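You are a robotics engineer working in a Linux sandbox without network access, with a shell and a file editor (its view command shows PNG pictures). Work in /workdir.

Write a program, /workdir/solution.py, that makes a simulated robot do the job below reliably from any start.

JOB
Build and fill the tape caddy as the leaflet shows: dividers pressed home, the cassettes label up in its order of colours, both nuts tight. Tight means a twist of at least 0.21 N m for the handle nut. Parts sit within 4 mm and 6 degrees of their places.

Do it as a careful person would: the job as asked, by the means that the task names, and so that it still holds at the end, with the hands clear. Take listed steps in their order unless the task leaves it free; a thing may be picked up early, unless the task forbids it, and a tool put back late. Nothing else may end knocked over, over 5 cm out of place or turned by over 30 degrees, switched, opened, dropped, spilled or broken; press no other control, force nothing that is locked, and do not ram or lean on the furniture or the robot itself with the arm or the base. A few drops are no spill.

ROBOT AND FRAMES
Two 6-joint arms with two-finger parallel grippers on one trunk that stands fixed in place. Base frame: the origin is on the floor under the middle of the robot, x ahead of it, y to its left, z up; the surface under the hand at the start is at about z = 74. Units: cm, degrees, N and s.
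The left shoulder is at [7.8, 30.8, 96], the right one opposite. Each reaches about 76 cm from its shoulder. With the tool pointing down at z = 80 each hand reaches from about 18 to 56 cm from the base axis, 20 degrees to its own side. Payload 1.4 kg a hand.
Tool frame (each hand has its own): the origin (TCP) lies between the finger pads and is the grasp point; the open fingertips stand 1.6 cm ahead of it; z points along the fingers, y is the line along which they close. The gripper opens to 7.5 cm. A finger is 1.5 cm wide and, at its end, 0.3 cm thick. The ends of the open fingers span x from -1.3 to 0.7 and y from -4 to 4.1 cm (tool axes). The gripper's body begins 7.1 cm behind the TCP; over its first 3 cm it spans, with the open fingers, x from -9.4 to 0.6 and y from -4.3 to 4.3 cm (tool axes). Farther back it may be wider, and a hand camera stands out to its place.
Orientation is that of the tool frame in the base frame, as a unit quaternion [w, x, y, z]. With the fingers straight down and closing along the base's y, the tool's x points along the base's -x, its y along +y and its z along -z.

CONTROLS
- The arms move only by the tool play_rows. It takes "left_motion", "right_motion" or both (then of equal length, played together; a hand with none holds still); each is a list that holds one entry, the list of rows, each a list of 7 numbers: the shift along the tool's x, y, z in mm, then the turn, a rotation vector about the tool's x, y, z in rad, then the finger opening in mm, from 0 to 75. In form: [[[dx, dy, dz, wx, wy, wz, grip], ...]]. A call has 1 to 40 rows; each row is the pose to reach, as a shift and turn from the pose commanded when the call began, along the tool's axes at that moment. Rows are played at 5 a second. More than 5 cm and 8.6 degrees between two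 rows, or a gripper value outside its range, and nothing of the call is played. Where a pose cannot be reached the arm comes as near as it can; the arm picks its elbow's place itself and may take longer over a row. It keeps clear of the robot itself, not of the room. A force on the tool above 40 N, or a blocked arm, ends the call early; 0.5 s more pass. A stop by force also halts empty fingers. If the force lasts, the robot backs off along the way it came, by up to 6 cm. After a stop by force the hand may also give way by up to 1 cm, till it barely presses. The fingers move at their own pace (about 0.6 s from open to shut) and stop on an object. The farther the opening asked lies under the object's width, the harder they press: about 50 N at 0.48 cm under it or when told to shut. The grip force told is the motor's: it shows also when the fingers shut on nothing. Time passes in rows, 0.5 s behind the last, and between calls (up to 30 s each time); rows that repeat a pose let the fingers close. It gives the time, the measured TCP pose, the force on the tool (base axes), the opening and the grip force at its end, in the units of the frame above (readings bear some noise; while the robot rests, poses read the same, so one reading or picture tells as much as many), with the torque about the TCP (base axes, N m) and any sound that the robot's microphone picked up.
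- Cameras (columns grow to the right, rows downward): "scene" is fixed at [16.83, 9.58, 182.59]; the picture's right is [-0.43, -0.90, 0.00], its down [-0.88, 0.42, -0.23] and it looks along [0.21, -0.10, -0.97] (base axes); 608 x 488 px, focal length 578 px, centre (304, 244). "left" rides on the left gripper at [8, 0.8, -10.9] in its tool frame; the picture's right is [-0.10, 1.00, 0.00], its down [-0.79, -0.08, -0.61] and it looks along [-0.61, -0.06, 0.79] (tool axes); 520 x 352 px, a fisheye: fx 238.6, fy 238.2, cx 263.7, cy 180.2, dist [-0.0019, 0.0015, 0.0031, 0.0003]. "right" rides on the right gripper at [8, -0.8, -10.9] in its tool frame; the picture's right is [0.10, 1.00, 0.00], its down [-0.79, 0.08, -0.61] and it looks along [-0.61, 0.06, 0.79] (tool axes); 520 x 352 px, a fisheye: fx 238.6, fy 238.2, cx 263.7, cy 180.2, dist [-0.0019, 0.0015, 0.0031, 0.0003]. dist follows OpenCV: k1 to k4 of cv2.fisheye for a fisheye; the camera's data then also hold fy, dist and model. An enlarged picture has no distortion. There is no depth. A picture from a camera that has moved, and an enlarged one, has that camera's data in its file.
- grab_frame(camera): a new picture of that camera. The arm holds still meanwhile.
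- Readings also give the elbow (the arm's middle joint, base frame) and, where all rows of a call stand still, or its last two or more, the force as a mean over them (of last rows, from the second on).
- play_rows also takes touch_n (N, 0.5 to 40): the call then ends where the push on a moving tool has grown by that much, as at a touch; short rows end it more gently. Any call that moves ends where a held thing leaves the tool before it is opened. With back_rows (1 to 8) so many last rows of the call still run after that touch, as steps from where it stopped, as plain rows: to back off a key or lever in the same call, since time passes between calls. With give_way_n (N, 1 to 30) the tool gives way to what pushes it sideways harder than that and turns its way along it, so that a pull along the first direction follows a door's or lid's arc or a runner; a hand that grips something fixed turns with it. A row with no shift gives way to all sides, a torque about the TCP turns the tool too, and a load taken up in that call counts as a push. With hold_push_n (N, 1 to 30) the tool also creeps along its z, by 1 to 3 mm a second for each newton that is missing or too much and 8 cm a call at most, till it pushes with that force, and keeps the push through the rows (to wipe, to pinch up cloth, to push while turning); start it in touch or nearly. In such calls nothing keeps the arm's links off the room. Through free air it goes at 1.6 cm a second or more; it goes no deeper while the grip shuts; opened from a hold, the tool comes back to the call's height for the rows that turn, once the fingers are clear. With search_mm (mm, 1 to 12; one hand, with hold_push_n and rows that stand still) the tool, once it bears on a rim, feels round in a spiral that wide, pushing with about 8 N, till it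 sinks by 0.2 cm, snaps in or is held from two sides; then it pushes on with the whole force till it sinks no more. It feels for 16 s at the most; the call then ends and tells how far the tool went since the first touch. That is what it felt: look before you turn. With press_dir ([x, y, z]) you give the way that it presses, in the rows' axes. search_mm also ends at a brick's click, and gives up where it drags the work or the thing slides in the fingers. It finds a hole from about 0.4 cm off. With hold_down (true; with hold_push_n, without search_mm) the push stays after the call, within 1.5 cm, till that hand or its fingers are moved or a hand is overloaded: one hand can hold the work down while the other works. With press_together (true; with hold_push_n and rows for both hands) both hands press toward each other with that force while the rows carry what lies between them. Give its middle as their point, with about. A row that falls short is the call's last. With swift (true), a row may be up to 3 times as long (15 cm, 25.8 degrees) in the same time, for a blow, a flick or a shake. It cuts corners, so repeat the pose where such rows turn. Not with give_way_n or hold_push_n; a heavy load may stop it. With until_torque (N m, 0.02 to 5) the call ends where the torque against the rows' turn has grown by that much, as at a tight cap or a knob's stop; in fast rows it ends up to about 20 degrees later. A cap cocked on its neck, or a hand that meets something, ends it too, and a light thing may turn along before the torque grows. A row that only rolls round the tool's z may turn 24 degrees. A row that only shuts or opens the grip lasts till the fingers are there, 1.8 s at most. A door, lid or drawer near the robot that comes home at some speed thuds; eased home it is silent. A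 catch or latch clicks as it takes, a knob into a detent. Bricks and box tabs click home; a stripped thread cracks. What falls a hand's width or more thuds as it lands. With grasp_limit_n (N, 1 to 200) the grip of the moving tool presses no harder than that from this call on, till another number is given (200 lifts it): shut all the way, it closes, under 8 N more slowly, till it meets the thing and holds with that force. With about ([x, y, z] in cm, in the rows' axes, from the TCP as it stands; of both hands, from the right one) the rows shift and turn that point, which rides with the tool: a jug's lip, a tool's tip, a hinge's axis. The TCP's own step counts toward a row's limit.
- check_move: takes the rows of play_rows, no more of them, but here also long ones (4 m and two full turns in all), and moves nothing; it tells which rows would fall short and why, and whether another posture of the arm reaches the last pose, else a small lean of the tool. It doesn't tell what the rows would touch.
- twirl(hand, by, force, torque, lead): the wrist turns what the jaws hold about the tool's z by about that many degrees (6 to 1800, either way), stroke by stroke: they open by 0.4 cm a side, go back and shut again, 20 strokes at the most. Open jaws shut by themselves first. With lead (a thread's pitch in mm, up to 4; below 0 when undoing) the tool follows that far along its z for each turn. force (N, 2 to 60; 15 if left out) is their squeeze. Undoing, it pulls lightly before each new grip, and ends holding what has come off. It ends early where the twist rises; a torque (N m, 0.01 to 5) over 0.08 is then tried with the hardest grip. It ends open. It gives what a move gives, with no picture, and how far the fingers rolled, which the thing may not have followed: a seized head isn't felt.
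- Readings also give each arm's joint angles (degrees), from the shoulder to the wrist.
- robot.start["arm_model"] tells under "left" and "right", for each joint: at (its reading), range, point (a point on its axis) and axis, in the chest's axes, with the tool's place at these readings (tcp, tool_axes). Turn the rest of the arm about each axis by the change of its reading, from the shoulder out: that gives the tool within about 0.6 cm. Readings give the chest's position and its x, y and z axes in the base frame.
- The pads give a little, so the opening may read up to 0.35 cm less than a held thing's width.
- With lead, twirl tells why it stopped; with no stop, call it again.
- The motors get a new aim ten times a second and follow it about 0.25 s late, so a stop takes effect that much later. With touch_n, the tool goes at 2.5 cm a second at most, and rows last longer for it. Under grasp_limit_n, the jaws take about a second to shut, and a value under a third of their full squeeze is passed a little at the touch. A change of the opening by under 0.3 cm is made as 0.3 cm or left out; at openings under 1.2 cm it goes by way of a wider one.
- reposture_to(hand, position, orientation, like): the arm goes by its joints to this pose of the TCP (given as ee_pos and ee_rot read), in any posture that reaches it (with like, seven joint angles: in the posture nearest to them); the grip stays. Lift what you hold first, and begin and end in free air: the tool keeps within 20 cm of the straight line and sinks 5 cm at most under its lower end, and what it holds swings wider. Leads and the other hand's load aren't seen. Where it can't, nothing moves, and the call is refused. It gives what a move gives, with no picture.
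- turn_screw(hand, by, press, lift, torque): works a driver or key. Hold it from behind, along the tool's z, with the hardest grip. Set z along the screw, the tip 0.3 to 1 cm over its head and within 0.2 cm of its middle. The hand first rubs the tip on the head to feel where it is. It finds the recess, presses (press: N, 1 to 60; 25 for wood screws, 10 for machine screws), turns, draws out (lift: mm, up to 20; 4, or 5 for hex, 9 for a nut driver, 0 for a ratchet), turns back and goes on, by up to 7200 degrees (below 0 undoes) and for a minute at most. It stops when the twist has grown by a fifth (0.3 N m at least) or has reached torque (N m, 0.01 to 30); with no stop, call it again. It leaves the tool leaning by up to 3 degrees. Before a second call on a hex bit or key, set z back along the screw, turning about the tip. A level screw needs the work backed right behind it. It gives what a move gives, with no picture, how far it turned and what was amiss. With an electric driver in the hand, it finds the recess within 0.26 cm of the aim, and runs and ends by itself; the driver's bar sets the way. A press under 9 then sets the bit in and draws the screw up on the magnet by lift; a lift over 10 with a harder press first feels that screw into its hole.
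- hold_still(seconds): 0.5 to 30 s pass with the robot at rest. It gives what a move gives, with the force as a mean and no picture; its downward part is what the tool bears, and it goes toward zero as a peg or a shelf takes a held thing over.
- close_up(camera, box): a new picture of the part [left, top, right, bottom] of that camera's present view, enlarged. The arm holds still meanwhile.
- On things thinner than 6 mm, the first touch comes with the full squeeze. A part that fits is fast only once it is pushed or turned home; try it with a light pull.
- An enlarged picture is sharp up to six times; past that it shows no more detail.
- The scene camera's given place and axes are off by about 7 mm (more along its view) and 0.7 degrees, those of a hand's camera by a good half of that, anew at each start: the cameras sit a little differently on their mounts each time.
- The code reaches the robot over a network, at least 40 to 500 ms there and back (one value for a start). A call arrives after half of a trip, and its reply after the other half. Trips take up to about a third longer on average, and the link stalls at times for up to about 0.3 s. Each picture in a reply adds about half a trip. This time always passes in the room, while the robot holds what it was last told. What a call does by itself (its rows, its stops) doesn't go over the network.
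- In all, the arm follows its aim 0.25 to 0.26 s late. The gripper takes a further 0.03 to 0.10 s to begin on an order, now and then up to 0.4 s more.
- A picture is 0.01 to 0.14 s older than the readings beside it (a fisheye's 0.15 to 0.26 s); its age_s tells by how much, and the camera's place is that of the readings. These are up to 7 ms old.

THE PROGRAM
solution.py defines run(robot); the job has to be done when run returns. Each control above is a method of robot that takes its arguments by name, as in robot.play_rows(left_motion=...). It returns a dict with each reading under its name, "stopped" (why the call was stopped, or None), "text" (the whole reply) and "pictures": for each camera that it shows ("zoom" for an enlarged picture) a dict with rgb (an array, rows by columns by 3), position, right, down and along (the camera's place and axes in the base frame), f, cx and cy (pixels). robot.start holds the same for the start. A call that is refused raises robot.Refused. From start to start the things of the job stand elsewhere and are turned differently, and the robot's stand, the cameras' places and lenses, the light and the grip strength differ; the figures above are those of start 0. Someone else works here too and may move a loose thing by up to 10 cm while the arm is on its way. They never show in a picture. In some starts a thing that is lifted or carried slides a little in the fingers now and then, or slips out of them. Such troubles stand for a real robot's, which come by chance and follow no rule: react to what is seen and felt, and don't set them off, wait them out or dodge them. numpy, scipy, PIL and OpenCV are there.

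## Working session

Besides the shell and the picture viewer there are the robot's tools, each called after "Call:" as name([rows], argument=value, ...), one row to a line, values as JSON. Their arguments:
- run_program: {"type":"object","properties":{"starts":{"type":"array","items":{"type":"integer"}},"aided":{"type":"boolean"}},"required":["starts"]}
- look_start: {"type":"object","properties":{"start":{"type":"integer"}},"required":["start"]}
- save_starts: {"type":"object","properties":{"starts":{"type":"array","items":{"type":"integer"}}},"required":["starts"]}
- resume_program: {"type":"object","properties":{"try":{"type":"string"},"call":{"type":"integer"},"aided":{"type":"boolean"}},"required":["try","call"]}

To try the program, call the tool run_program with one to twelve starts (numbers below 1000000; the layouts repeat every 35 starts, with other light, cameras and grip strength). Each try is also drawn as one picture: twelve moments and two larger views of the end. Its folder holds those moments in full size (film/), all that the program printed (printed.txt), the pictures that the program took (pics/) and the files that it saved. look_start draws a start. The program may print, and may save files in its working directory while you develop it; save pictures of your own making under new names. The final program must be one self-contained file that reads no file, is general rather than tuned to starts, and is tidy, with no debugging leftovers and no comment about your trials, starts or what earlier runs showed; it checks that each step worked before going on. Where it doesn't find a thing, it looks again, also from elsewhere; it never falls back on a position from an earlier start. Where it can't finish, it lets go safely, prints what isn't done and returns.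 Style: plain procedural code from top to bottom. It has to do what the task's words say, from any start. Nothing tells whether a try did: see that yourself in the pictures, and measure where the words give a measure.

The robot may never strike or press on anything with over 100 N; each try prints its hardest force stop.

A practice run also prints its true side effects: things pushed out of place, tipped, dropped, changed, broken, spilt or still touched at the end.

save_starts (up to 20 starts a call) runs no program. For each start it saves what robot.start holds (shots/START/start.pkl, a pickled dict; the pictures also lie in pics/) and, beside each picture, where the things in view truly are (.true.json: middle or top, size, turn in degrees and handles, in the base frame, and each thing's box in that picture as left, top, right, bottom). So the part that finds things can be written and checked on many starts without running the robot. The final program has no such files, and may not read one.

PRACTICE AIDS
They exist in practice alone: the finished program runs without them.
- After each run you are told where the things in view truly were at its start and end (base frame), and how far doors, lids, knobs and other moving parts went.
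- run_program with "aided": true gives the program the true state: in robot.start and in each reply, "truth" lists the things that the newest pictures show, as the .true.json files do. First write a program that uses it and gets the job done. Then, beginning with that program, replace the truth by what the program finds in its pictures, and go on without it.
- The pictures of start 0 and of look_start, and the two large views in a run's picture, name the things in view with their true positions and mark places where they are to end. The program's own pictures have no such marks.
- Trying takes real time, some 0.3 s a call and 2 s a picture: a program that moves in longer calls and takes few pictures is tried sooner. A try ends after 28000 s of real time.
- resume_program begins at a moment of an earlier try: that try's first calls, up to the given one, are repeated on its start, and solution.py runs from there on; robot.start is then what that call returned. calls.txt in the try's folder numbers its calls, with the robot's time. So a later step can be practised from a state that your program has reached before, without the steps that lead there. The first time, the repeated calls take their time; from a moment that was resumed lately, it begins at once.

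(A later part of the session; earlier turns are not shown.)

```bash
cd /workdir && cat src/drag.py
```

```text
# ---------------------------------------------------------------- drawing closer what is out of reach

def stays_clear(name, motion, boxes):
    """Whether a thing keeps off the boxes when it is drawn over the table."""
    points = apply(where(name), part_balls(kind_of(name))[:, :3])
    before, after = (min(box_gap(P, *block).min() for block in boxes) for P in (points, apply(motion, points)))
    return after > min(1.5, before - 0.1)


def best_pull(name, T, cost, opening, motion):
    """The hand and the one of the tool poses that draw a thing best, or None."""
    best, onward = (np.inf, None), [motion, up(3.0) @ motion]
    for hand in HANDS:
        total = cost + reach_cost(hand, T, PICK_PATH + onward)
        for path, without in ((PICK_PATH, []), (onward, [name, *riders(name)])):
            ok = np.isfinite(total)
            total[ok] += crowd_cost(hand, T[ok], np.full(ok.sum(), opening), path, obstacles(without))
        if total.min() < best[0]:
            best = (total.min(), (hand, T[total.argmin()]))
    return best[1]


def strain(base):
    """By how many degrees the joints lack room to set the handle and the nuts on a base at this pose."""
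    lack = []
    for kind, x in (("handle", MIDDLE), ("nut", RODS[0]), ("nut", RODS[1])):
        (G, width, _), seat = grasps(kind), base @ shift([x, 0, SEAT[kind]])
        goals = seat @ spin(np.arange(0, 360, 20 if kind in ROUND else 360) * DEG)
        T = np.array(fitting_path(kind, seat))[:, None, None] @ goals[:, None] @ G[(width > 2) & (G[:, 2, 2] < -0.7)]
        lack.append(12 - max(solve(hand, T)[1].min(0).max() for hand in HANDS))
    return np.maximum(lack, 0).sum()


def base_motion(x, across, along):
    """How the base moves when its rod at x is drawn so far toward the robot and so far along the base."""
    T, pivot = where("base"), -(SIZE["base"][0] ** 2 + SIZE["base"][1] ** 2) / 12 / x
    return shift(along * T[:3, 0]) @ about(apply(T, [pivot, 0, 0]), -np.sign(T[0, 1]) * across / (x - pivot))


def drag_base(x, across, along):
    """Grip the base by its rod at x, or by the upright on that, and draw it. Tells whether it did."""
    post, (G, width, cost), opening = where("base") @ shift([x, 0, SEAT["upright"]]), grasps("upright"), 4.2
    bare = all(np.linalg.norm((where(name) - post)[:3, 3]) > 1 for name in riders("base"))
    on_rod = (width < 3) & (np.abs(G[:, 1, 3] + G[:, 1, 2]) < 0.1)
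    motions = [base_motion(x, share * across, share * along) for share in np.linspace(0.07, 1, 14)]
    plan = best_pull("base", post @ G[on_rod], (cost + 0.1 * G[:, 2, 3])[on_rod], opening, motions[-1])
    log("DRAG", x, across, along, plan)
    if not plan or not grip("base", plan[0], inv(where("base")) @ plan[1], 0.75 if bare else 2.0, opening):
        return False
    hand, poses = plan[0], np.array(motions) @ where(plan[0])
    follow(hand, poses)
    relax(hand)
    VALUE["base"] = shift((apply(where(hand), UP) - apply(poses[-1], UP)) * [1, 1, 0]) @ motions[-1] @ VALUE["base"]
    set_grip(hand, opening)
    rise(hand, hover_height(hand, where(hand), 3.0))
    relocate("base")
    return True


def plan_hook(name, pull, out):
    """The hand and the tool pose with which the shut fingertips draw a flat part so far, or None."""
    T, half = where(name), np.array(SIZE[kind_of(name)]) / 2
    choices = np.meshgrid(np.unique(np.array([-1, 1]) * max(half.max() - 2, 0)), np.arange(1.2, 7.5, 0.2),
                          np.arange(10, 66, 5) * DEG, np.arange(0, 360, 22.5) * DEG)
    along, behind, lean, roll = np.reshape(choices, (4, -1))
    R = Rotation.from_rotvec(np.outer(lean, np.cross(out, UP))).as_matrix() @ (spin(roll) @ FLIP)[:, :3, :3]
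    tips = T[:3, 3] + 0.8 * out + np.outer(along, T[:3, half.argmax()]) - np.outer(behind, unit(pull))
    cost = 0.25 * behind + 0.3 * lean - 0.3 * np.abs(R[:, :, 1] @ unit(pull))
    return best_pull(name, pose(R, tips * [1, 1, 0] + (TABLE + 0.6) * UP) @ up(-1.6), cost, 0.0, shift(pull))


def hook(name):
    """Set the shut fingertips down behind a flat part's end and draw that a few cm closer. Tells whether it did."""
    T, pulls = where(name), []
    out = unit((T[:3, 3] - ARM[nearer_hand(T[:3, 3])]["foot"]) * [1, 1, 0])
    way = unit(0.9 * (name == "handle") * T[:3, 0] * (T[:3, 0] @ out) - out)
    for angle in (0, 30, -30, 55, -55, 75, -75) if not PARENT[name] and T[2, 3] < TABLE + 2 else ():
        heading = apply(spin(angle * DEG), way)
        pulls += [(length + 0.6) * heading for length in (4.5, 3.5, 2.5, 1.5)
                  if stays_clear(name, shift(length * heading), obstacles([name]))][:1]
    for pull in sorted(pulls, key=lambda pull: -pull @ way):
        plan = plan_hook(name, pull, out)
        log("HOOK", name, pull, plan and (plan[0], plan[1][:3].round(2).tolist()))
        if plan is None:
            continue
        if not close_in(name, plan[0], inv(T) @ plan[1], 0.0):
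            break
        follow(plan[0], [shift(share * pull) @ where(plan[0]) for share in (*np.linspace(0.07, 1, 14), 1, 0.9)])
        rise(plan[0], 3.5)
        forget(name)
        return True
    return False
```

```bash
cd /workdir && cat src/survey.py src/act.py
```

```text
# ---------------------------------------------------------------- the survey

DIVIDERS = ["divider %d" % k for k in range(1, 7)]
UPRIGHTS, NUTS = ["upright 1", "upright 2"], ["nut 1", "nut 2"]
LOOSE = ["leaflet", "base", "rack", "handle", "bottle"] + UPRIGHTS + DIVIDERS + NUTS


def find_missing(camera, names, by_shape=False):
    """Look for those of the things whose place is unknown."""
    if any(name not in THING for name in names):
        pic, failed = snapshot(camera), set()
        for name in names if map_table(pic) else []:
            if name not in THING and name.split()[0] not in failed and not find_in(pic, name, by_shape):
                failed.add(name.split()[0])
        keep(pic, list(THING))


def step_aside(hand):
    """Swing an arm to where it hides least of the table from the scene camera."""
    x, y = np.meshgrid(np.arange(27, 70, 3.0), np.arange(-50, 52, 3.0))
    P = np.column_stack([x.ravel(), y.ravel(), np.full(x.size, TABLE + 1)])
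    eye, now = where("scene camera")[:3, 3], ARM[hand]["joints"]
    q = np.radians(RANDOM.uniform([-125, -35, 85, 60, 90, 0], [-20, 15, 130, 80, 90, 0], (60, 6)))
    swing_out = PARK + np.multiply.outer(np.linspace(0.1, 1, 10), q - PARK)
    q = q[(posture_gap(hand, swing_out, obstacles()).min(0) > 2.5) & (tool_at(hand, q)[:, 2, 2] < -0.8)]
    cost = travel(now, q) / 3000
    for k, posture in enumerate(q):
        ARM[hand]["joints"] = posture
        cost[k] += np.mean(cast(eye, unit(P - eye), arm_solids(hand))[1] >= 0)
    ARM[hand]["joints"] = now
    return any(go(hand, posture) for posture in q[np.argsort(cost)[:3]])


def nearer_hand(point):
    return HANDS[int(point[1] < 0)]


def unlike(sights):
    """A cost for lines of sight that are near earlier ones."""
    return lambda sight: sum(3 * np.exp(-np.sum((sight - earlier) ** 2, 1) / 0.3) for earlier in sights)


def sight_line(hand, point):
    return unit(point - where(hand + " camera")[:3, 3])


def view_from_above(hand, point, sights):
    patch = point + np.array([(x, y, 0) for x in (-7, 0, 7) for y in (-7, 0, 7)])
    there = take_view(hand, patch, (26, 36), liking=unlike(sights), hidden=list(THING), slopes=(40, 88))
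    sights.append(sight_line(hand, point))
    return there


def confirm(name, camera):
    """Look at a part that was just found from another side too, and drop the find if it doesn't hold."""
    sights = [sight_line(camera, where(name)[:3, 3])]
    for hand in sorted(HANDS, key=lambda hand: hand != nearer_hand(where(name)[:3, 3])):
        if not ARM[hand]["held"] and take_view(hand, corners_of(name), (20, 32), liking=unlike(sights), hidden=[name]):
            verdict = look(hand, [name], border=40, ends=True)[name]
            log("confirm", name, verdict)
            if verdict is False:
                del THING[name]
            elif name in COLOURS and np.linalg.norm(relative("rack", name)[0][:3, 3] - RACK_SLOTS, axis=1).min() < 0.8:
                attach(name, "rack")
            if verdict is not None:
                break


def search(names):
    """Look for things with every camera, from more and more places; for a lost part, first where it was last
    seen. Tells whether all were found."""
    before, near, sights = ROOM["unsure"], LAST_SEEN.get(names[0]), []
    ROOM["unsure"] = max(before, 11.0)
    spots = [np.array([x, y, TABLE]) for x in (58, 34) for y in (0, 25, -25, 45, -45)]
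    if near is None:
        spots = [None] + spots[:3] + [None] + spots[3:] + [None] + spots[::-1]
    else:
        spots.sort(key=lambda spot: np.linalg.norm(spot - near))
        spots = [near, near, None] * 2 + spots + [near] * 3
    for k, spot in enumerate(spots):
        if all(name in THING for name in names):
            break
        if spot is None:
            camera = "scene"
            for hand in HANDS * (k > 2):
                step_aside(hand)
        else:
            camera = nearer_hand(spot) if k % 2 == 0 or abs(spot[1]) > 15 else other(nearer_hand(spot))
            camera = other(camera) if ARM[camera]["held"] else camera
            if not view_from_above(camera, spot, sights if spot is near else []):
                continue
        missing, by_shape = [name for name in names if name not in THING], k > 4 and k % 3 != 1
        find_missing(camera, missing, by_shape)
        for name in missing:
            if name in THING and (by_shape or near is not None):
                confirm(name, camera)
    ROOM["unsure"] = before
    return all(name in THING for name in names)


def relocate(name):
    """Find the base or the rack, with all that rides on it, wherever it was pushed to."""
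    old, extra, sights, ROOM["unsure"] = VALUE[name], slack(name, 2.0, 8), [], 17.0
    steps = [(shift([x, y, 0]), a * DEG) for x in range(-8, 9, 4) for y in range(-8, 9, 4) for a in (-20, 0, 20)]
    for k, camera in enumerate(("scene", "scene") + HANDS * 2):
        for hand in HANDS * (k == 1):
            step_aside(hand)
        if camera in HANDS and not view_from_above(camera, old[:3, 3] * [1, 1, 0] + TABLE * UP, sights):
            continue
        pic, fits = snapshot(camera, corners_of(name), 200 if camera in HANDS else 65), []
        for step, angle in steps:
            VALUE[name] = step @ about(old[:3, 3], angle) @ old
            fits.append((fit_thing(pic, name, extra), VALUE[name]))
        marks = [fit["share"] * min(fit["count"] / 60, 1) for fit, _ in fits]
        log("RELOCATE", name, camera, np.sort(marks)[::-1][:12])
        if max(marks) > 0.62:
            fit, VALUE[name] = fits[np.argmax(marks)]
            loosen(name, extra)
            believe(fit)
            keep(pic, [name])
            ROOM["unsure"] = 0.0
            ROOM["moved"].discard(name)
            THING[name]["in sight"] = camera == "scene"
            return
        VALUE[name] = old
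    raise LookupError("the %s is nowhere to be seen" % name)


def calibrate(hand):
    """Learn an arm's true geometry by looking at the base from several sides."""
    pics, sights, good = [], [], 0
    for _ in range(9):
        if good == 5 or not take_view(hand, corners_of("base"), (32, 42) if good < 2 else (24, 36),
                                      liking=unlike(sights), hidden=["base"]):
            continue
        sights.append(sight_line(hand, where("base")[:3, 3]))
        pics.append(snapshot(hand))
        fit = fit_thing(pics[-1], "base")
        if fit["share"] < 0.6:
            wider = [fit_thing(pics[-1], "base", variances(cm, 2 * cm)) for cm in (1.0, 2.5)]
            fit = max(fit, *wider, key=lambda f: f["share"])
        log("calibrate", hand, fit["share"], fit["count"], fit["surprise"], fit["change"] * [1, 1, 1, 57, 57, 57])
        if fit["share"] > 0.5:
            believe(fit)
            good += 1
        keep(pics[-1], ["base"])
    return bool(pics) and calibrate_mount(hand, pics) and good >= 3


def read_colours(pic, spots, hidden):
    """The colours at seven groups of points, each colour once, or None if the picture leaves doubt."""
    P = apply(inv(where(pic["camera"] + " camera")), spots)
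    uv, dist = project(pic, P), np.linalg.norm(P, axis=-1)
    depth = cast(0 * UP, unit(P).reshape(-1, 3), surroundings(pic, [hidden]))[0].reshape(dist.shape)
    seen, tone = in_view(pic, uv, 3) & (depth > dist - 0.5), pick_pixels(tones(pic), uv)
    if seen.sum(1).min() < 3:
        return None
    distance = np.array([[np.median(np.linalg.norm((t[s] - TONE[c][0]) / TONE[c][1] * [1, 1, 0.5], axis=1))
                          for c in COLOURS] for t, s in zip(tone, seen)])
    order = linear_sum_assignment(distance)[1]
    log("colours", hidden, [COLOURS[k] for k in order], distance[range(7), order], np.sort(distance)[:, 1])
    sure = (distance.argmin(1) == order).all() and distance[range(7), order].max() < 2.5
    return [COLOURS[k] for k in order] if sure else None


def colours_on(name, spots):
    """Read a row of colours on a thing, with the scene camera or else from nearer."""
    for camera in ("scene", "left", "right", "left", "right", "left"):
        flat = apply(where(name), spots.reshape(-1, 3))
        if camera in HANDS and not take_view(camera, flat[::5], (22, 42), hidden=[name],
                                             slopes=(20, 60) if name == "leaflet" else (55, 88)):
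            continue
        pic = snapshot(camera, flat, 25)
        verdict = track(pic, name)
        found = verdict and read_colours(pic, apply(where(name), spots), name)
        keep(pic, [name])
        if found:
            return found
        if verdict is False:
            with suppress(LookupError):
                relocate(name)
    return None


def survey():
    """Find all things, calibrate both arms and read the colours. Gives the leaflet's order, or None."""
    ROOM.update(lens=LINK["robot"].start["pictures"]["scene"], unsure=11.0)
    map_table(adopt(ROOM["lens"], "scene"))
    for hand in HANDS:
        step_aside(hand)
    find_missing("scene", LOOSE)
    outline = ROOM["outline"]
    if not search(["base"]) or not all(calibrate(hand) or calibrate(hand) for hand in HANDS):
        return None
    ROOM["outline"] = outline  # What the hand cameras added before their calibration is too rough to keep.
    if not search(["leaflet"]):
        return None
    search(LOOSE)
    patch = np.array([(x, side * y, 0) for x in (-0.3, 0, 0.3) for y in (3.8, 4.3, 4.8) for side in (-1, 1)])
    drawn = np.array([[x, 0, 0] + patch for x in SEATS_AT["cassette"]])
    order = colours_on("leaflet", PANEL + 0.518 * drawn[..., [2, 0, 1]] * [1, -1, 1])
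    racked = "rack" in THING and colours_on("rack", np.array([slot + 3.45 * UP + patch for slot in RACK_SLOTS]))
    for colour, slot in zip(racked or (), RACK_SLOTS):
        add_thing(colour, shift(slot), variances([0.1, 0.15, 0.03], [0.1, 1.0, 0.7]), "rack")
        THING[colour]["oriented"], THING["rack"]["shape"] = 0.7, THING["rack"]["shape"][:1]
    ROOM["unsure"] = 0.0
    return order if racked else None


# ---------------------------------------------------------------- picking up and putting down

SQUEEZE = dict(divider=200, upright=200, handle=200, cassette=20, nut=30, bottle=12, base=30)
STIFFNESS = np.array([4.0, 3.6, 3.6, 0.23, 0.25, 0.2]) / DEG


def feel(hand):
    """What the arm reads now, to be compared with later readings."""
    return np.clip(ARM[hand]["force"][2], -3, 3) / 2, min(lag(hand), 0.4)


def touching(hand, free=(0.0, 0.0), more=0.0):
    """Whether the arm bears on something, by a force beyond what the joints' friction shows in free air."""
    pushed = ARM[hand]["force"][2] > free[0] + max(3.5, 3 * np.median(ARM[hand]["unrest"])) + more
    return lag(hand) > free[1] + (0.05 if pushed else 0.9) or ARM[hand]["leaning"]


def levers(hand, q, point):
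    """The joints' torques, in N m, for each newton along x, y and z at a point given in the tool frame."""
    T, points, axes = forward(hand, q)
    return np.cross(axes, (apply(T, point) - points) / 100)


def bent(hand):
    """How far the load bends the arm upward, which its motors don't read."""
    lever = levers(hand, ARM[hand]["joints"], 0 * UP)[:, 2]
    return 100 * lever @ (VALUE[hand + " sag"] * lever) * max(ARM[hand]["force"][2] - 1.5, 0)


def push(hand, rest, point, force):
    """Command the soft joints beyond a posture so that a point of the tool pushes straight down with a force."""
    low, high = ARM[hand]["range"].T + np.array([[0.02], [-0.02]])
    T = forward(hand, np.clip(rest - force * levers(hand, rest, point)[:, 2] / STIFFNESS, low, high))[0]
    return play(hand, line(ARM[hand]["command"], T, 0.4, 2 * DEG) + [T])


def settle(hand, goal, points, tolerance):
    """Correct the tool's pose till points that ride with it are this near to their places."""
    for _ in range(7):
        miss = np.linalg.norm((apply(where(hand), points) - apply(goal, points)) * [1, 1, 0.3], axis=1).max()
        if miss < tolerance or np.linalg.norm(ARM[hand]["force"]) > 14 or np.linalg.norm(trail(hand)) > 1.4:
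            break
        nudge(hand, goal, gain=1.0 if miss > 0.3 else 0.75)
        tolerance *= 1.12
    log("settled", _, miss, ARM[hand]["force"])


def sink(hand, depth, step=0.5, aim=None):
    """Move the command straight down, whatever the tool meets, and sideways halfway to over the pose aimed at."""
    T, command = where(hand), ARM[hand]["command"]
    over = T if aim is None else moved(T, 0.5 * offset(T, up(T[2, 3] - aim[2, 3]) @ aim))
    goal = command @ inv(reading_for(hand, T)) @ reading_for(hand, up(-depth) @ over)
    return play(hand, line(command, goal, step) + [goal])


def workable(hand, T, path, name, opening):
    """Whether the arm can follow a path without the gripper or the arm touching other things."""
    there = np.array(path) @ T
    q, room = solve(hand, there)
    balls = [place_balls(there, hand_balls(hand, round(opening, 1))), arm_balls(hand, q)[..., :5, :]]
    return room.min() > 0.3 and clearance(np.concatenate(balls, -2), obstacles([name])).min() > 0.03


def hover_height(hand, T, least):
    """The lowest height over a tool pose at which the hand is in free air, or the freest within reach."""
    heights = least + np.arange(0, 7, 0.75)
    room = solve(hand, up(heights) @ T)[1]
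    gap = clearance(place_balls(up(heights) @ T, carried_balls(hand)), obstacles(), 1.5)
    return heights[np.argmax(np.where(np.minimum.accumulate(room) > 0.5, gap, -9))]


def forget(name):
    """A thing isn't where it was thought to be: from now on its place is unknown."""
    log("LOST", name)
    LAST_SEEN[name] = THING[name].get("fell from", where(name))[:3, 3] * [1, 1, 0] + TABLE * UP
    if PARENT[name] in HANDS:
        ARM[PARENT[name]].update(held=None, grip=75.0)
    PARENT[name] = None
    ROOM["moved"].add(name)
    del THING[name]


def in_place(name):
    """Ask the scene camera whether the base or the rack still stands where it did, and note it if not."""
    if look("scene", [name], border=40)[name] is False or not THING[name].get("in sight"):
        log("SHIFTED", name)
        ROOM["moved"].add(name)
    return name not in ROOM["moved"]


def check_things(camera, names, **options):
    """Look, and forget the parts that are gone. Tells whether all things are still where they were."""
    gone = [name for name, verdict in look(camera, names, ends=True, **options).items()
            if verdict is False and PARENT[name] in (None, "rack")]
    shifted = [name for name in FIXTURES if any(name in (n, PARENT[n]) for n in gone) and not in_place(name)]
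    lost = [name for name in gone if name not in FIXTURES and PARENT[name] not in shifted
            and (name in names or PARENT[name] is None)]
    for name in lost:
        forget(name)
    return not (lost or shifted)


def check_table():
    """Whether all that is loose on the table still is where it was."""
    loose = [name for name in THING if PARENT[name] is None and name != "leaflet"]
    for name in loose:
        loosen(name, slack(name, 0.02, 0.1))
    return check_things("scene", loose)


def approach(hand, goal, also):
    """Go to a posture, but stop short of it to see whether anything was moved meanwhile."""
    return reach(hand, goal, also, 12) and check_table() and reach(hand, goal, also)


def check_hold(name):
    """Look how a part lies in the fingers now. Tells whether it is still there."""
    if not holding(name):
        forget(name)
        return False
    loosen(name, slack(name, 0.04, 0.5))
    look(PARENT[name], [name], ends=True)
    return True


def close_in(name, hand, G, opening):
    """Bring the tool down to the pose G in a thing's frame, checking on the way that the thing is still there.
    Tells whether it got there."""
    a = ARM[hand]
    a["grip"] = 10 * opening
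    tips = np.array([(0, s * a["grip"] / 20, 1.5) for s in (-1, 1)])
    for short in (12, 0):
        T = where(name) @ G
        height = hover_height(hand, T, 2.0)
        if not reach(hand, solve_exactly(hand, up(height) @ T), [solve_exactly(hand, T)], short):
            return False
        loosen(name, slack(name, 0.03, 0.3))
        if short and not check_table() or not check_things(hand, [name], neighbours=True, border=120 if short else 30):
            return False
        if np.abs(offset(T, where(name) @ G) / [1, 1, 1, 0.2, 0.2, 0.2]).max() > 1.2:
            return False
        if not workable(hand, where(name) @ G, PICK_PATH, name, a["grip"] / 10):
            log("not workable")
            return False
    settle(hand, up(height) @ where(name) @ G, tips, 0.2)
    for level in np.linspace(height, 0, int(height / 1.3) + 2)[1:]:
        nudge(hand, up(level) @ where(name) @ G)
        if touching(hand, more=3):
            log("BLOCKED on pick", level, lag(hand), a["force"])
            rise(hand, height)
            return False
    look(hand, [name])
    settle(hand, where(name) @ G, tips, 0.13)
    return True


def grip(name, hand, G, width, opening):
    """Shut the fingers on a thing. Tells whether they hold it."""
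    if not close_in(name, hand, G, opening):
        return False
    set_grip(hand, 0, grasp_limit_n=SQUEEZE[kind_of(name)])
    log("gripped", name, ARM[hand]["gap"], width)
    if width - 0.4 < ARM[hand]["gap"] < width + 0.25:
        return True
    set_grip(hand, opening)
    loosen(name, slack(name, 0.4, 6))
    rise(hand, hover_height(hand, where(hand), 2.0))
    return False


def pick(name, hand, start, G, width):
    """Grip a part and lift it. Tells whether that worked."""
    kind = THING[name]["kind"]
    turn_block(name, pose((inv(where(name)) @ start)[:3, :3], 0 * UP) if kind in ROUND else np.eye(4))
    if not grip(name, hand, G, width, opening_for(kind, width)):
        return False
    take_hold(name, hand, width)
    rise(hand, HOVER[kind] + 0.5 if kind == "cassette" or over_base(where(name)) else 3.5)
    return check_hold(name)


def take_hold(name, hand, width):
    """Tell the filter that the fingers have shut on a part, which lies flat and centred between them."""
    attach(name, hand)
    ARM[hand]["held"], THING[name]["width"] = name, width
    T = VALUE[name]
    A = adjoint(inv(T))
    loosen(name, A @ variances([0.03, 0.3, 0.03], [3, 0.6, 3]) @ A.T)
    axis = T[:3, np.argmax(np.abs(T[1, :3]))]
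    T = pose(rot(np.cross(axis * np.sign(axis[1]), [0, 1, 0])), 0 * UP) @ T
    observe(hand, name, shift([0, -T[1, 3], 0]) @ T, A @ variances([5, 0.04, 5], [0.4, 30, 0.4]) @ A.T)
    THING[name]["gripped"] = VALUE[name]


def let_go(name, parent, rest, noise):
    """Open the fingers; the part then rests at about this pose in its new parent's frame. Lifts the hand clear."""
    hand = PARENT[name]
    relax(hand)
    attach(name, parent)
    loosen(name, variances(0.1, 1.5))
    observe(parent, name, rest, noise)
    ARM[hand]["held"] = None
    set_grip(hand, opening_for(THING[name]["kind"], THING[name]["width"]))
    rise(hand, hover_height(hand, where(hand), 3.0) + 0.5)


def put(name, goal):
    """Set a held part down on the table. Tells whether that worked."""
    hand = PARENT[name]
    T = goal @ inv(VALUE[name])
    height = hover_height(hand, T, 2.5)
    there = approach(hand, solve_exactly(hand, up(height) @ T), [solve_exactly(hand, T)])
    if not check_hold(name) or not there:
        return False
    T, opening = goal @ inv(VALUE[name]), opening_for(kind_of(name), THING[name]["width"])
    lift = next((h for h in (0, 0.3, 0.6, 0.9) if workable(hand, up(h) @ T, PICK_PATH, name, opening)), None)
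    if lift is None:
        log("not workable")
        return False
    nudge(hand, up(lift + 0.55) @ T, 1.0)
    settle(hand, up(lift + 0.55) @ T, apply(VALUE[name], part_balls(kind_of(name))[::5, :3]), 0.25)
    free = feel(hand)
    for _ in range(7 + int(lift / 0.22)):
        sink(hand, 0.22, 0.15)
        log("put", where(name)[2, 3] - goal[2, 3], lag(hand), ARM[hand]["force"])
        if touching(hand, free) or where(name)[2, 3] < goal[2, 3] - 0.12:
            break
    let_go(name, None, goal, level_cov(goal, 5, 30))
    return check_things(hand, [name], border=30)


def lay_down(hand):
    """Lower what a hand holds till it touches, and let go of it there."""
    name, free = ARM[hand]["held"], feel(hand)
    for _ in range(80):
        if holding(name) and not touching(hand, free):
            sink(hand, 0.5)
    if name:
        let_go(name, None, where(name), variances(1.0, 10))
```

```bash
cd /workdir && cat src/fit.py; ls runs | grep ^043; cat rng.sh ev.sh ok.sh
```

```text
# ---------------------------------------------------------------- fitting a part to the base

def lower_corners(name):
    corners = corners_of(name)
    return corners[np.argsort(corners[:, 2])[:4]]


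def doubt(name):
    """The standard error, sideways, of a held part's lower corners against the base."""
    T, _, cov = relative("base", name)
    J = [T[:2, :3] @ np.c_[np.eye(3), -np.cross(np.eye(3), p)] for p in apply(inv(where(name)), lower_corners(name))]
    return max(np.linalg.eigvalsh(j @ cov @ j.T).max() for j in J) ** 0.5


def tool_for(name, seat, height=0.0):
    """The tool's pose that holds a part so high over its seat."""
    return up(height) @ where("base") @ seat @ inv(VALUE[name])


def height_over(name, seat):
    return relative("base", name)[0][2, 3] - seat[2, 3] + bent(PARENT[name])


def watch(name, seat):
    """Bring the free hand's camera to where it sees a held part from the side. Tells whether it got there."""
    hand, points = PARENT[name], corners_of(name)
    own = unit((points.mean(0) - where(hand + " camera")[:3, 3]) * [1, 1, 0])
    ARM[hand]["claims"] = [solve_exactly(hand, tool_for(name, seat, h)) for h in (0, 3)]
    ARM[other(hand)]["grip"] = 75.0
    q = find_view(other(hand), points, (20, 34), lambda sight: 3 * (sight @ own) ** 2, [name], (15, 60))
    there = q is not None and go(other(hand), q)
    ARM[hand]["claims"] = []
    return there


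def sight_in(name, seat, cameras):
    """Measure where a part stands against the base. Tells whether the base is still in its place."""
    beside = [n for n in riders("base") if kind_of(n) == "divider" and 1 < abs(VALUE[n][0, 3] - seat[0, 3]) < 4]
    for camera in cameras:
        points = np.vstack([corners_of(name), lower_corners(name) - 2.0 * UP])
        if look(camera, ["base"], points, 200 if camera in HANDS else 90)["base"] is False and not in_place("base"):
            return False
        look(camera, ["base", *beside, name], points, 20 if camera in HANDS else 40)
        log("sighted", camera, "doubt %.3f" % doubt(name), offset(seat, relative("base", name)[0]) * [1, 1, 1, 57, 57, 57])
    return True


def bear_down(hand, point, forces, depth):
    """Push a point of the tool straight down, harder and harder, till something snaps or gives way by depth.
    Tells whether it did either."""
    top, rest, snaps = apply(where(hand), point)[2] + bent(hand), ARM[hand]["joints"], ROOM["snaps"]
    for force in forces:
        reply = push(hand, rest, point, force)
        sunk = top - apply(where(hand), point)[2] - bent(hand)
        done = ROOM["snaps"] > snaps or sunk > depth
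        log("push", force, sunk, ARM[hand]["force"], reply.get("heard"))
        if done or reply["stopped"] or ARM[hand]["force"][2] > 31:
            break
    relax(hand)
    return done


def press_top(hand, name, most):
    """Press on the middle of a part's top with the shut fingertips, which hover over it."""
    set_grip(hand, 0, grasp_limit_n=20)
    R = where(hand)[:3, :3]
    tip = np.array([-np.clip(4 * R[2, 0], -0.55, 0.55), 0, 1.6])
    top = where(name)[:3, 3] * [1, 1, 0] + corners_of(name)[:, 2].max() * UP
    T = pose(R, top - R @ tip)
    if workable(hand, T, PICK_PATH[:1], name, 0.0):
        nudge(hand, up(0.7) @ T)
        settle(hand, up(0.7) @ T, tip[None], 0.1)
        free = feel(hand)
        for _ in range(8):
            sink(hand, 0.25, 0.2, T)
            if touching(hand, free):
                bear_down(hand, tip, range(6, most, 4), 1.2)
                break
        rise(hand, 2.5)
    set_grip(hand, 4)


def astray(pic, name, seat):
    """Match a part in its seat and as if caught on what it has to pass. Gives the best match's share of edges and
    how far that lies from the seat, as a share of what is allowed, or None if the picture can't tell."""
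    caught = [(RAIL / 2, 0.083), (RAIL / 2, -0.083)] if kind_of(name) == "cassette" else [(1.1, 0)]
    fits = []
    for z, lean in caught + [(0, 0)]:
        set_block(name, up(z) @ seat @ pose(rot([lean, 0, 0]), 0 * UP), variances([0.1, 0.25, 0.2], [2, 2, 1]), "base")
        fit = fit_thing(pic, name)
        miss = offset(seat, moved(VALUE[name], fit["change"])) / [0.4, 0.55, 0.35, 3.2 * DEG, 5.5 * DEG, 5.5 * DEG]
        fits.append((fit["share"] - 0.03 * (z > 0), np.abs(miss).max()))
    log("inspected", name, pic["camera"], np.array(fits).ravel(), fit["count"], miss)
    if vanished(pic, name) or fit["count"] > 27 and max(fits)[0] < 0.4:
        return 0.0, np.inf
    if fit["count"] < 12 or max(fits)[0] < 0.55:
        return None
    set_block(name, seat, variances([0.08, 0.1, 0.05], [0.5, 2, 1]), "base")
    track(pic, name)
    keep(pic, [name])
    return max(fits)


def inspect(name, seat, hand):
    """Look from the side whether a part sits on its seat. If it doesn't, it counts as loose again."""
    sights, good, bad, length = [], 0, 0, where(name)[:3, np.argmax(SIZE[kind_of(name)][:2])]
    for camera, distances in ((hand, (16, 28)), (other(hand), (18, 34)), (hand, (22, 36)), (other(hand), (24, 40))):
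        if abs(good - bad) < 2 and take_view(camera, corners_of(name), distances, hidden=[name], slopes=(25, 55),
                                             liking=lambda sight: unlike(sights)(sight) + 5 * (sight @ length) ** 2):
            sights.append(sight_line(camera, where(name)[:3, 3]))
            if look(camera, ["base"], corners_of(name), 200)["base"] is False and not in_place("base"):
                relocate("base")
                continue
            seen = astray(snapshot(camera, corners_of(name), 20), name, seat)
            if seen:
                good += (seen[1] < 1) * (2 if seen[0] > 0.85 and seen[1] < 0.6 else 1)
                bad += seen[1] >= 1
    if bad > good:
        attach(name, None)
        loosen(name, variances(0.3, 4))
    return bad <= good


def finish(name, seat, snaps):
    """Press a divider home, let go of the part and check it. Tells whether it sits as it should."""
    hand, kind = PARENT[name], THING[name]["kind"]
    if kind == "divider" and ROOM["snaps"] == snaps:
        bear_down(hand, VALUE[name][:3, 3], range(8, 32, 4), 0.7)
    play_left = variances([0.08, 0.08, 0.2], [1, 1, 30 if kind in ROUND else 0.8])
    let_go(name, "base", seat, play_left / 12 if ROOM["snaps"] > snaps else play_left)
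    for _ in range(3):
        if kind == "divider" and ROOM["snaps"] == snaps and sight_in(name, seat, [hand]):
            press_top(hand, name, 48)
    log("FITTED", name, ROOM["snaps"] - snaps, offset(seat, VALUE[name]) * [10, 10, 10, 57, 57, 57])
    return kind == "nut" or kind == "divider" and ROOM["snaps"] > snaps or inspect(name, seat, hand)


def line_up(name, seat, height, off, tolerance):
    """Hold a part so high over its seat and so far off its line."""
    hand, T = PARENT[name], shift(off) @ tool_for(name, seat, height)
    if holding(name):
        settle(hand, T, apply(inv(where(hand)), lower_corners(name)), tolerance)


def threaded(name, seat):
    """Whether a held part is on a rod, where it jams as soon as it leans."""
    kind = kind_of(name)
    return kind in ("upright", "handle") and holding(name) and height_over(name, seat) < ENTRY[kind] - 1


def unthread(name, seat):
    """Draw a part back up its rod in short steps, easing off where it jams. If it stays on, leave it there."""
    hand = PARENT[name]
    for _ in range(24):
        if threaded(name, seat):
            step = 1.0 if lag(hand) > -0.9 else -0.3
            goal = reading_for(hand, tool_for(name, seat, height_over(name, seat) + step))
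            play(hand, line(ARM[hand]["command"], goal, 0.3) + [goal])
    if threaded(name, seat):
        lay_down(hand)


def lower(name, seat, gate, floor, off):
    """Lower a held part past the height of a gate, at first so far off its line, till it is down to the floor
    or something stops it or pushes it aside. Tells whether it got all the way."""
    hand, kind = PARENT[name], THING[name]["kind"]
    free, leeway = feel(hand), 0.27 if kind == "cassette" and not floor else 0.45
    for _ in range(36):
        height, aside = height_over(name, seat), offset(seat, relative("base", name)[0])[:2]
        if not holding(name) or height < floor - 0.12:
            break
        if height > 0.3 and np.linalg.norm(aside) > leeway + np.linalg.norm(off) + 0.6 * threaded(name, seat):
            log("ASIDE", aside)
            return False
        if touching(hand, free):
            if height < 0.4 or kind == "cassette" or not bear_down(hand, VALUE[name][:3, 3], (5, 7.5, 10), 0.3):
                break
            if threaded(name, seat):
                nudge(hand, tool_for(name, seat, height_over(name, seat)))
            continue
        guided = height < gate - 0.5
        depth = np.clip(height - max(floor, 1.5), 0.3, 1.3) if guided else 0.28
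        sink(hand, depth, 0.3, shift(off * (not guided)) @ tool_for(name, seat))
        log("sink", lag(hand), ARM[hand]["force"], offset(seat, relative("base", name)[0]) * [10, 10, 10, 57, 57, 57])
    return holding(name) and height_over(name, seat) < floor + dict(cassette=0.25, nut=0.3).get(kind, 0.45)


def pass_gate(name, seat, gate, floor, ways):
    """Bring a held part down past the height at which it could catch on something; where it does, measure again
    and try a little to each side, in two ways. Tells whether it got down to the floor."""
    hand, (a, b) = PARENT[name], 0.15 * np.array(ways)
    for attempt, off in enumerate([0 * a, 0 * a, a, -a, 0 * a, b, -b]):
        if not holding(name) or lag(hand) > 1 and height_over(name, seat) > gate + 1.3:
            return False
        if not off.any():
            if not sight_in(name, seat, [hand, "scene"]):
                return False
            unsure = attempt or doubt(name) > 0.03 or leap(THING[name]["gripped"], VALUE[name]) > 0.5
            if unsure and watch(name, seat) and not sight_in(name, seat, [other(hand)]):
                return False
        if np.abs(offset(seat, relative("base", name)[0]) / [1.5, 1.5, np.inf, 0.2, 0.2, 0.4]).max() > 1:
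            log("ASKEW")
            return False
        off = where("base")[:3, :2] @ off
        line_up(name, seat, gate + 0.35, off, 0.06)
        if lower(name, seat, gate, floor, off):
            return True
        unthread(name, seat)
        if not holding(name) or height_over(name, seat) > gate + 1.3:
            return False
        log("BLOCKED", name, height_over(name, seat))
        sink(hand, min(height_over(name, seat) - gate - 0.55, 0) - max(lag(hand), 0.2))
        loosen("base", slack("base", 0.05, 0.15))
        if holding(name):
            check_hold(name)
    return False


def fit(name, seat):
    """Lower a held part into its seat, given in the base's frame, and let go. Tells whether it went home."""
    hand, kind, snaps = PARENT[name], THING[name]["kind"], ROOM["snaps"]
    beside = kind == "cassette" and abs(seat[0, 3] - MIDDLE) > 2.5 * PITCH
    aside = where("base")[:3, 0] * np.sign(MIDDLE - seat[0, 3]) * beside
    q = solve_exactly(hand, shift(1.2 * aside) @ tool_for(name, seat, HOVER[kind]))
    there = approach(hand, q, [solve_exactly(hand, tool_for(name, seat))])
    if not (check_hold(name) and there and sight_in(name, seat, [hand])):
        return False
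    path = fitting_path(kind, where("base") @ seat)
    if not workable(hand, tool_for(name, seat), path, name, opening_for(kind, THING[name]["width"])):
        log("not workable")
        return False
    line_up(name, seat, HOVER[kind], aside, 0.25)
    nudge(hand, shift(0.35 * aside) @ tool_for(name, seat, ENTRY[kind] + 0.55), 0.8)
    gates = [(ENTRY[kind], 0, [(0, 1), (1, 0)])]
    if kind == "cassette":
        gates = [(ENTRY[kind], RAIL + 0.6, [(1, 0), (2, 0)]), (RAIL, 0, [(0, 1), (0, 2)])]
    if all(pass_gate(name, seat, *gate) for gate in gates):
        return finish(name, seat, snaps)
    if PARENT[name] == hand:
        rise(hand, max(HOVER[kind] - height_over(name, seat), 1.5))
        check_hold(name)
    return False


def orient(name):
    """Look at a part's end faces till it is known which one has the dowel holes or the label."""
    kind, sights = THING[name]["kind"], []
    for k in range(8):
        if name not in THING or THING[name].get("oriented") or ROOM["moved"]:
            break
        T = where(name)
        hand = nearer_hand(T[:3, 3]) if k % 4 < 3 else other(nearer_hand(T[:3, 3]))
        side = np.sign(T[2, 2] if abs(T[2, 2]) > 0.7 else (-1) ** k * T[:3, 2] @ (ARM[hand]["foot"] - T[:3, 3]))
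        face = apply(T, [(0, s * y, side * SIZE[kind][2] / 2) for y in MARKED[kind] for s in (-1, 1)])
        if take_view(hand, face, (16, 32), hidden=[name], slopes=(20, 88),
                     liking=lambda s: 15 * np.maximum(0.68 + side * s @ T[:3, 2], 0) + 0.3 * unlike(sights)(s)):
            sights.append(sight_line(hand, T[:3, 3]))
            if check_things(hand, [name], border=90, neighbours=True) and not THING[name].get("oriented"):
                check_things(hand, [name], border=15)
    return name in THING and "oriented" in THING[name] and not ROOM["moved"]
043_start20
043_start21
043_start22
043_start23
043_start24
043_start25
043_start26
043_start27
043_start28
043_start29
043_start30
043_start31
#!/bin/bash
# rng.sh run from to [drop] [width]
awk -F'[][ ]' -v a=$2 -v b=$3 '$2>=a && $2<=b' /workdir/runs/$1/log.txt | grep -Ev "${4:-checkpoint}" | cut -c1-${5:-190}
for d in "$@"; do echo "== $d"; grep -E "SETBACK|BLOCKED|LOST|FAILED|LEFT|CRASH|ODD|ANCHOR|ADRIFT|NO ROUTE|SHIFTED|RELOCATE|confirm|ASIDE|SHUT|not workable|ORDER|STROKE|DRAG|HOOK|FLIP [^d]" runs/$d/log.txt | grep -v "'heard': 'snap'" | sed "s/; the commanded pose is now the measured one//; s/ORDER \['green', 'red', 'blue', 'yellow', 'purple', 'orange', 'black'\]/ORDER ok/" | cut -c1-150; done
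for d in "$@"; do echo "$d done=$(grep -c 'DONE' runs/$d/log.txt) snaps=$(grep 'FITTED divider' runs/$d/log.txt | awk '{printf $7}') twist=$(grep -B40 'DONE nut' runs/$d/log.txt | awk '/twist/{t=$5} /DONE nut/{printf t" "}') $(cat runs/$d/printed.txt | head -3)"; done
```

```bash
cd /workdir && ./rng.sh 043_start20 425 530 "checkpoint|^\[[0-9]+ [0-9.]+\] *track" 170 | head -150
```

```text
[426 625s 76] track scene base share 0.895 124 surprise 0.325 [-0.01 -0.01  0.   -0.   -0.   -0.06] 
[426 625s 76] track scene rack share 0.978 46 surprise 0.107 [-0.01  0.01 -0.02  0.   -0.03  0.  ] 
[426 625s 76] track scene bottle share 0.958 24 surprise 0.0347 [ 0.    0.01 -0.01  0.04  0.02 -0.  ] 
[426 625s 76] track scene upright 1 share 1 41 surprise 0.0755 [ 0.02  0.   -0.02 -0.03  0.01 -0.04] 
[426 625s 76] track scene upright 2 share 1 38 surprise 0.0978 [ 0.01 -0.01 -0.02 -0.02 -0.02  0.02] 
[426 625s 76] track scene divider 1 share 0.958 24 surprise 0.179 [-0.1  -0.03 -0.07  0.03 -0.04  0.03] 
[426 625s 76] track scene nut 1 share 0.905 21 surprise 0.038 [-0.11  0.08 -0.12 -0.02 -0.02  0.  ] 
[426 625s 76] track scene nut 2 share 0.941 17 surprise 0.136 [ 0.16 -0.05 -0.14 -0.01  0.04  0.  ] 
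[426 625s 76] track scene handle share 1 32 surprise 0.35 [-0.   -0.02 -0.    0.02  0.01 -0.08] 
[428 628s 77] track right divider 3 share 0.729 48 surprise 0.235 [-0.    0.03  0.02  0.15  0.01  0.03] 
[429 628s 77] track right base share 0.856 264 surprise 24.3 [-0.19 -0.41  0.   -0.24  0.06 -0.32] 
[430 628s 77] track right base share 0.776 58 surprise 0.873 [ 0.01  0.    0.    0.02  0.04 -0.03] 
[430 628s 77] track right divider 5 share 0.8 105 surprise 2.56 [ 0.01 -0.03 -0.01 -0.09 -0.02  0.43] 
[430 628s 77] track right divider 6 share 0.904 94 surprise 1.04 [ 0.01  0.    0.01 -0.26 -0.02  0.18] 
[430 628s 77] track right divider 3 share 0.875 40 surprise 111 [-0.    0.24  0.31 -4.77 -0.01  0.12] WIDE
[430 628s 77] sighted right doubt 0.063 [-0.09  0.49  5.11 -4.52  0.03  0.32]
[431 630s 77] settled 1 0.112 [-3.9 -2.8 -1. ]
[433 631s 77] track right base share 0.807 383 surprise 865 [-0.92 -1.6  -0.03 -0.19 -0.01 -1.11] WIDE
[434 631s 77] track scene base share 0.839 186 surprise 1.46 [-0.01  0.04  0.02 -0.01 -0.03  0.03] 
[435 631s 78] track right base share 0.767 275 surprise 978 [-0.91 -1.65 -0.03 -0.06  0.02 -1.18] WIDE
[435 631s 78] track right divider 5 share 0.156 96 surprise 0.804 [ 0.01 -0.01 -0.    0.01 -0.09  0.24] 
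[435 631s 78] track right divider 6 share 0.12 117 surprise 1.37 [ 0.08 -0.01 -0.   -0.06 -0.08  0.01] 
[435 631s 78] track right divider 3 share 0.846 39 surprise 0.262 [-0.    0.01  0.01  0.18 -0.04  0.06] 
[435 631s 78] sighted right doubt 0.095 [ 0.24 -0.19  1.7   0.32  0.01 -0.12]
[436 631s 78] track scene base share 0.88 166 surprise 0.581 [-0.    0.01  0.01 -0.   -0.01  0.01] 
[437 631s 78] track scene base share 0.89 245 surprise 2.57 [-0.05  0.07  0.08 -0.02 -0.    0.07] 
[437 631s 78] track scene divider 6 share 0.944 18 surprise 0.641 [-0.01 -0.    0.01  0.01 -0.2  -0.06] 
[437 631s 78] sighted scene doubt 0.095 [ 0.24 -0.19  1.7   0.33  0.01 -0.13]
[439 635s 78] track left base share 0.739 153 surprise 4.52 [-0.14  0.03  0.03 -0.14 -0.13 -0.15] 
[440 635s 78] track left base share 0.772 281 surprise 3.63 [-0.02 -0.01  0.03 -0.04  0.1  -0.03] WIDE
[440 635s 78] track left divider 5 share 0.707 75 surprise 0.864 [-0.02 -0.01  0.   -0.08  0.01  0.03] 
[440 635s 78] track left divider 6 share 0.485 33 surprise 0.461 [ 0.01  0.02  0.02 -0.06 -0.03  0.03] 
[440 635s 79] track left divider 3 share 0.298 47 surprise 0.395 [-0.02  0.03 -0.04  0.04  0.04 -0.04] 
[440 635s 79] sighted left doubt 0.095 [ 0.22 -0.19  1.68  0.25 -0.06 -0.22]
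[444 640s 79] settled 4 0.0939 [-2.5 -1.8 -0.2]
[445 641s 79] sink 0.181 [-1.9 -2.  -0.5] [-0.07 -1.35 15.54 -0.35  0.12 -0.04]
[446 642s 79] sink 0.206 [-3.7 -1.5 -0.5] [ 0.74 -1.46 12.89 -0.35 -0.1  -0.  ]
[447 643s 79] sink 0.153 [ 1.2  1.5 -0.5] [ 1.35 -0.6   9.47 -0.35 -0.2   0.01]
[448 644s 79] sink 0.301 [-3.7 -1.  -0.1] [ 0.63 -1.08  8.13 -0.1  -0.1  -0.02]
[449 645s 79] sink 0.283 [0.5 3.1 4.6] [ 1.14  0.2   5.13  0.   -0.19  0.1 ]
[450 646s 79] push 5 -6.35e-05 [0.6 1.3 9.7] None
[451 647s 79] push 7.5 0.106 [-3.7 -0.3 10.2] None
[452 649s 79] push 10 0.147 [-3.5 -1.2 14.3] None
[454 652s 79] BLOCKED divider 3 0.602
[456 653s 79] track right divider 3 share 0.9 50 surprise 0.386 [-0.   -0.02 -0.02 -0.15 -0.    0.05] 
[457 653s 79] track right base share 0.795 386 surprise 285 [-0.84 -1.37  0.13 -0.4   0.01 -1.07] WIDE
[458 653s 79] track scene base share 0.842 184 surprise 0.192 [-0.01  0.02  0.02 -0.02 -0.01 -0.02] 
[459 653s 79] track right base share 0.76 262 surprise 511 [-0.83 -1.41  0.14 -0.21  0.01 -1.09] WIDE
[459 653s 79] track right divider 5 share 0.118 93 surprise 1.77 [ 0.1   0.04  0.01 -0.01 -0.06 -0.01] 
[459 653s 79] track right divider 6 share 0.118 110 surprise 1.77 [ 0.11  0.   -0.   -0.05 -0.08  0.04] 
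[459 653s 79] track right divider 3 share 0.892 37 surprise 0.0569 [-0.   -0.01 -0.01  0.02 -0.02  0.01] 
[459 653s 79] sighted right doubt 0.098 [ 0.21  0.05  1.32 -0.23 -0.39  0.21]
[460 653s 79] track scene base share 0.871 163 surprise 0.0828 [-0.01  0.01  0.01 -0.02  0.01  0.  ] 
[461 653s 80] track scene base share 0.878 238 surprise 0.912 [-0.03  0.04  0.05 -0.01  0.02  0.02] 
[461 653s 80] track scene divider 6 share 1 19 surprise 0.682 [ 0.01 -0.01 -0.01  0.02 -0.21 -0.04] 
[461 653s 80] sighted scene doubt 0.097 [ 0.21  0.05  1.32 -0.23 -0.39  0.2 ]
[463 657s 80] track left base share 0.878 131 surprise 6.38 [ 0.13 -0.15 -0.07 -0.19 -0.25  0.02] 
[464 657s 80] track left base share 0.779 77 surprise 2.44 [-0.02  0.    0.02 -0.08  0.08  0.02] 
[464 657s 80] track left divider 5 share 0.661 59 surprise 3.1 [ 0.02  0.02 -0.01  0.08  0.03  0.01] 
[464 657s 80] track left divider 6 share 0 15 surprise 0.0318 [ 0.    0.    0.    0.    0.   -0.01] 
[464 657s 80] track left divider 3 share 0.486 35 surprise 0.712 [ 0.01  0.06  0.03 -0.09  0.01 -0.01] 
[464 657s 80] sighted left doubt 0.098 [ 0.18  0.08  1.28 -0.09 -0.43  0.02]
[467 660s 80] settled 3 0.0796 [-0.2  0.4  0.3]
[468 661s 80] sink 0.194 [-2.4 -0.8  0.8] [ 0.42  0.09 12.99  0.02 -0.08  0.07]
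[469 662s 80] sink 0.0247 [1.8 2.1 0.6] [ 1.1   0.14  8.43 -0.09 -0.32 -0.01]
[470 663s 80] sink 0.229 [1.  1.7 0.7] [ 1.11 -0.07  7.63 -0.09 -0.32 -0.01]
[471 664s 80] sink 0.303 [-0.3  0.1  0.8] [ 1.38  0.17  5.53 -0.21 -0.21 -0.14]
[472 665s 80] sink 0.498 [-4.2 -1.5  3.7] [ 0.29 -1.31  4.51  0.02 -0.   -0.19]
[473 667s 80] push 5 -0.0383 [ 1.1  1.5 10.5] None
[474 668s 80] push 7.5 0.0782 [-3.1 -1.  10.4] None
[475 669s 80] push 10 0.175 [-3.5  0.3 14.5] None
[477 673s 80] push 8 0.0383 [-3.9 -1.6 10.5] None
[478 674s 80] push 12 0.0704 [-3.5  1.4 18.2] None
[479 676s 80] push 16 0.284 [-3.2  0.1 22. ] None
[480 678s 80] push 20 0.549 [-2.   1.6 26.2] None
[481 679s 80] push 24 0.903 [-2.4  1.  29.4] None
[486 687s 80] track right base share 0.749 391 surprise 434 [-0.81 -1.29  0.13 -0.33  0.09 -0.99] WIDE
[487 687s 81] track scene base share 0.845 174 surprise 0.177 [-0.01  0.01  0.01 -0.01 -0.02 -0.01] 
[488 687s 81] track right base share 0.624 356 surprise 529 [-0.79 -1.37  0.09 -0.18  0.   -0.98] WIDE
[488 687s 81] track right divider 5 share 0.115 96 surprise 2.48 [ 0.1   0.05  0.01  0.01 -0.04 -0.14] 
[488 687s 81] track right divider 6 share 0.113 97 surprise 3.2 [-0.15  0.02 -0.01  0.09  0.12 -0.01] 
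[488 687s 81] track right divider 3 share 0.856 111 surprise 8.96 [ 0.19 -0.14  0.08 -1.89  0.14  0.36] 
[488 687s 81] sighted right doubt 0.066 [ 0.15  0.09  0.19 -1.73  0.22  0.3 ]
[497 708s 81] settled 6 0.328 [-0.8 -0.7  0.5]
[507 726s 81] play_rows ODD {'heard': 'pop, pop'}
[508 726s 82] track right base share 0.647 399 surprise 1.36e+03 [-1.35 -2.22 -0.13 -0.12 -0.04 -1.51] WIDE
[509 726s 82] track scene base share 0.854 199 surprise 3.17 [-0.03  0.05  0.04 -0.02 -0.01  0.04] 
[510 726s 82] track right base share 0.231 13 surprise 0.0548 [-0.    0.02 -0.01  0.03  0.01 -0.  ] 
[510 726s 82] track right divider 5 share 0.0778 90 surprise 0.115 [ 0.02 -0.01  0.02 -0.04 -0.04 -0.04] 
[510 726s 82] track right divider 6 share 0.218 87 surprise 2.65 [ 0.04  0.12 -0.07  0.19  0.   -0.03] 
[510 726s 82] track right divider 3 share 0.128 117 surprise 1.1 [ 0.    0.03 -0.09  0.15 -0.03 -0.09] 
[510 726s 82] sighted right doubt 0.066 [ 0.15  0.09  0.19 -1.72  0.22  0.29]
[513 732s 82] track right base share 0.659 387 surprise 1.22e+03 [-1.28 -2.18 -0.   -0.29 -0.07 -1.48] WIDE
[514 732s 83] track scene base share 0.864 199 surprise 3.04 [-0.02  0.04  0.03 -0.03 -0.    0.04] 
[515 732s 83] track right base share 0.583 12 surprise 0.49 [-0.02 -0.    0.01 -0.03  0.08  0.1 ] 
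[515 732s 83] track right divider 5 share 0.0723 83 surprise 2.07 [-0.06 -0.07 -0.02 -0.   -0.01 -0.15] 
[515 732s 83] track right divider 6 share 0.123 81 surprise 0.306 [-0.04 -0.01 -0.    0.01  0.09 -0.05] 
[515 732s 83] track right divider 3 share 0.105 114 surprise 5.68 [-0.   -0.05 -0.18  0.22  0.03 -0.04] 
[515 732s 83] sighted right doubt 0.066 [ 0.15  0.09  0.19 -1.72  0.21  0.26]
[517 738s 83] FITTED divider 3 0 [ 1.52  0.86  1.86 -1.72  0.21  0.26]
[519 743s 84] track right base share 0.159 176 surprise 1.42 [-0.1  -0.02 -0.06  0.05  0.09 -0.15] 
[520 743s 84] track scene base share 0.131 199 surprise 0.0759 [ 0.   -0.   -0.   -0.    0.01  0.01] 
[520 743s 84] SHIFTED base
[521 743s 95] RELOCATE base scene [0.53 0.52 0.5  0.5  0.5  0.5  0.5  0.49 0.49 0.49 0.49 0.48]
[526 773s 106] RELOCATE base scene [0.5  0.49 0.48 0.47 0.47 0.47 0.47 0.47 0.47 0.46 0.46 0.46]
[528 788s 116] RELOCATE base left [0.55 0.55 0.55 0.54 0.54 0.54 0.54 0.54 0.54 0.54 0.54 0.54]
[530 806s 126] RELOCATE base right [0.47 0.47 0.47 0.47 0.47 0.46 0.46 0.46 0.46 0.46 0.45 0.45]
```

```bash
cd /workdir && ls runs/043_start20 | head -30; ls runs/043_start20 | wc -l; ls runs/043_start20/o04[3-9]* runs/043_start20/o05*
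```

```text
calls.txt
film
film.png
log.txt
o0017.jpg
o0019.jpg
o0021.jpg
o0023.jpg
o0025.jpg
o0027.jpg
o0029.jpg
o0031.jpg
o0033.jpg
o0036.jpg
o0038.jpg
o0039.jpg
o0042.jpg
o0043.jpg
o0044.jpg
o0047.jpg
o0048.jpg
o0050.jpg
o0053.jpg
o0062.jpg
o0063.jpg
o0064.jpg
o0066.jpg
o0067.jpg
o0069.jpg
o0073.jpg
188
runs/043_start20/o0430.jpg
runs/043_start20/o0433.jpg
runs/043_start20/o0434.jpg
runs/043_start20/o0435.jpg
runs/043_start20/o0436.jpg
runs/043_start20/o0437.jpg
runs/043_start20/o0439.jpg
runs/043_start20/o0440.jpg
runs/043_start20/o0456.jpg
runs/043_start20/o0457.jpg
runs/043_start20/o0458.jpg
runs/043_start20/o0459.jpg
runs/043_start20/o0460.jpg
runs/043_start20/o0461.jpg
runs/043_start20/o0463.jpg
runs/043_start20/o0464.jpg
runs/043_start20/o0486.jpg
runs/043_start20/o0487.jpg
runs/043_start20/o0488.jpg
runs/043_start20/o0508.jpg
runs/043_start20/o0509.jpg
runs/043_start20/o0510.jpg
runs/043_start20/o0513.jpg
runs/043_start20/o0514.jpg
runs/043_start20/o0515.jpg
runs/043_start20/o0519.jpg
runs/043_start20/o0520.jpg
```

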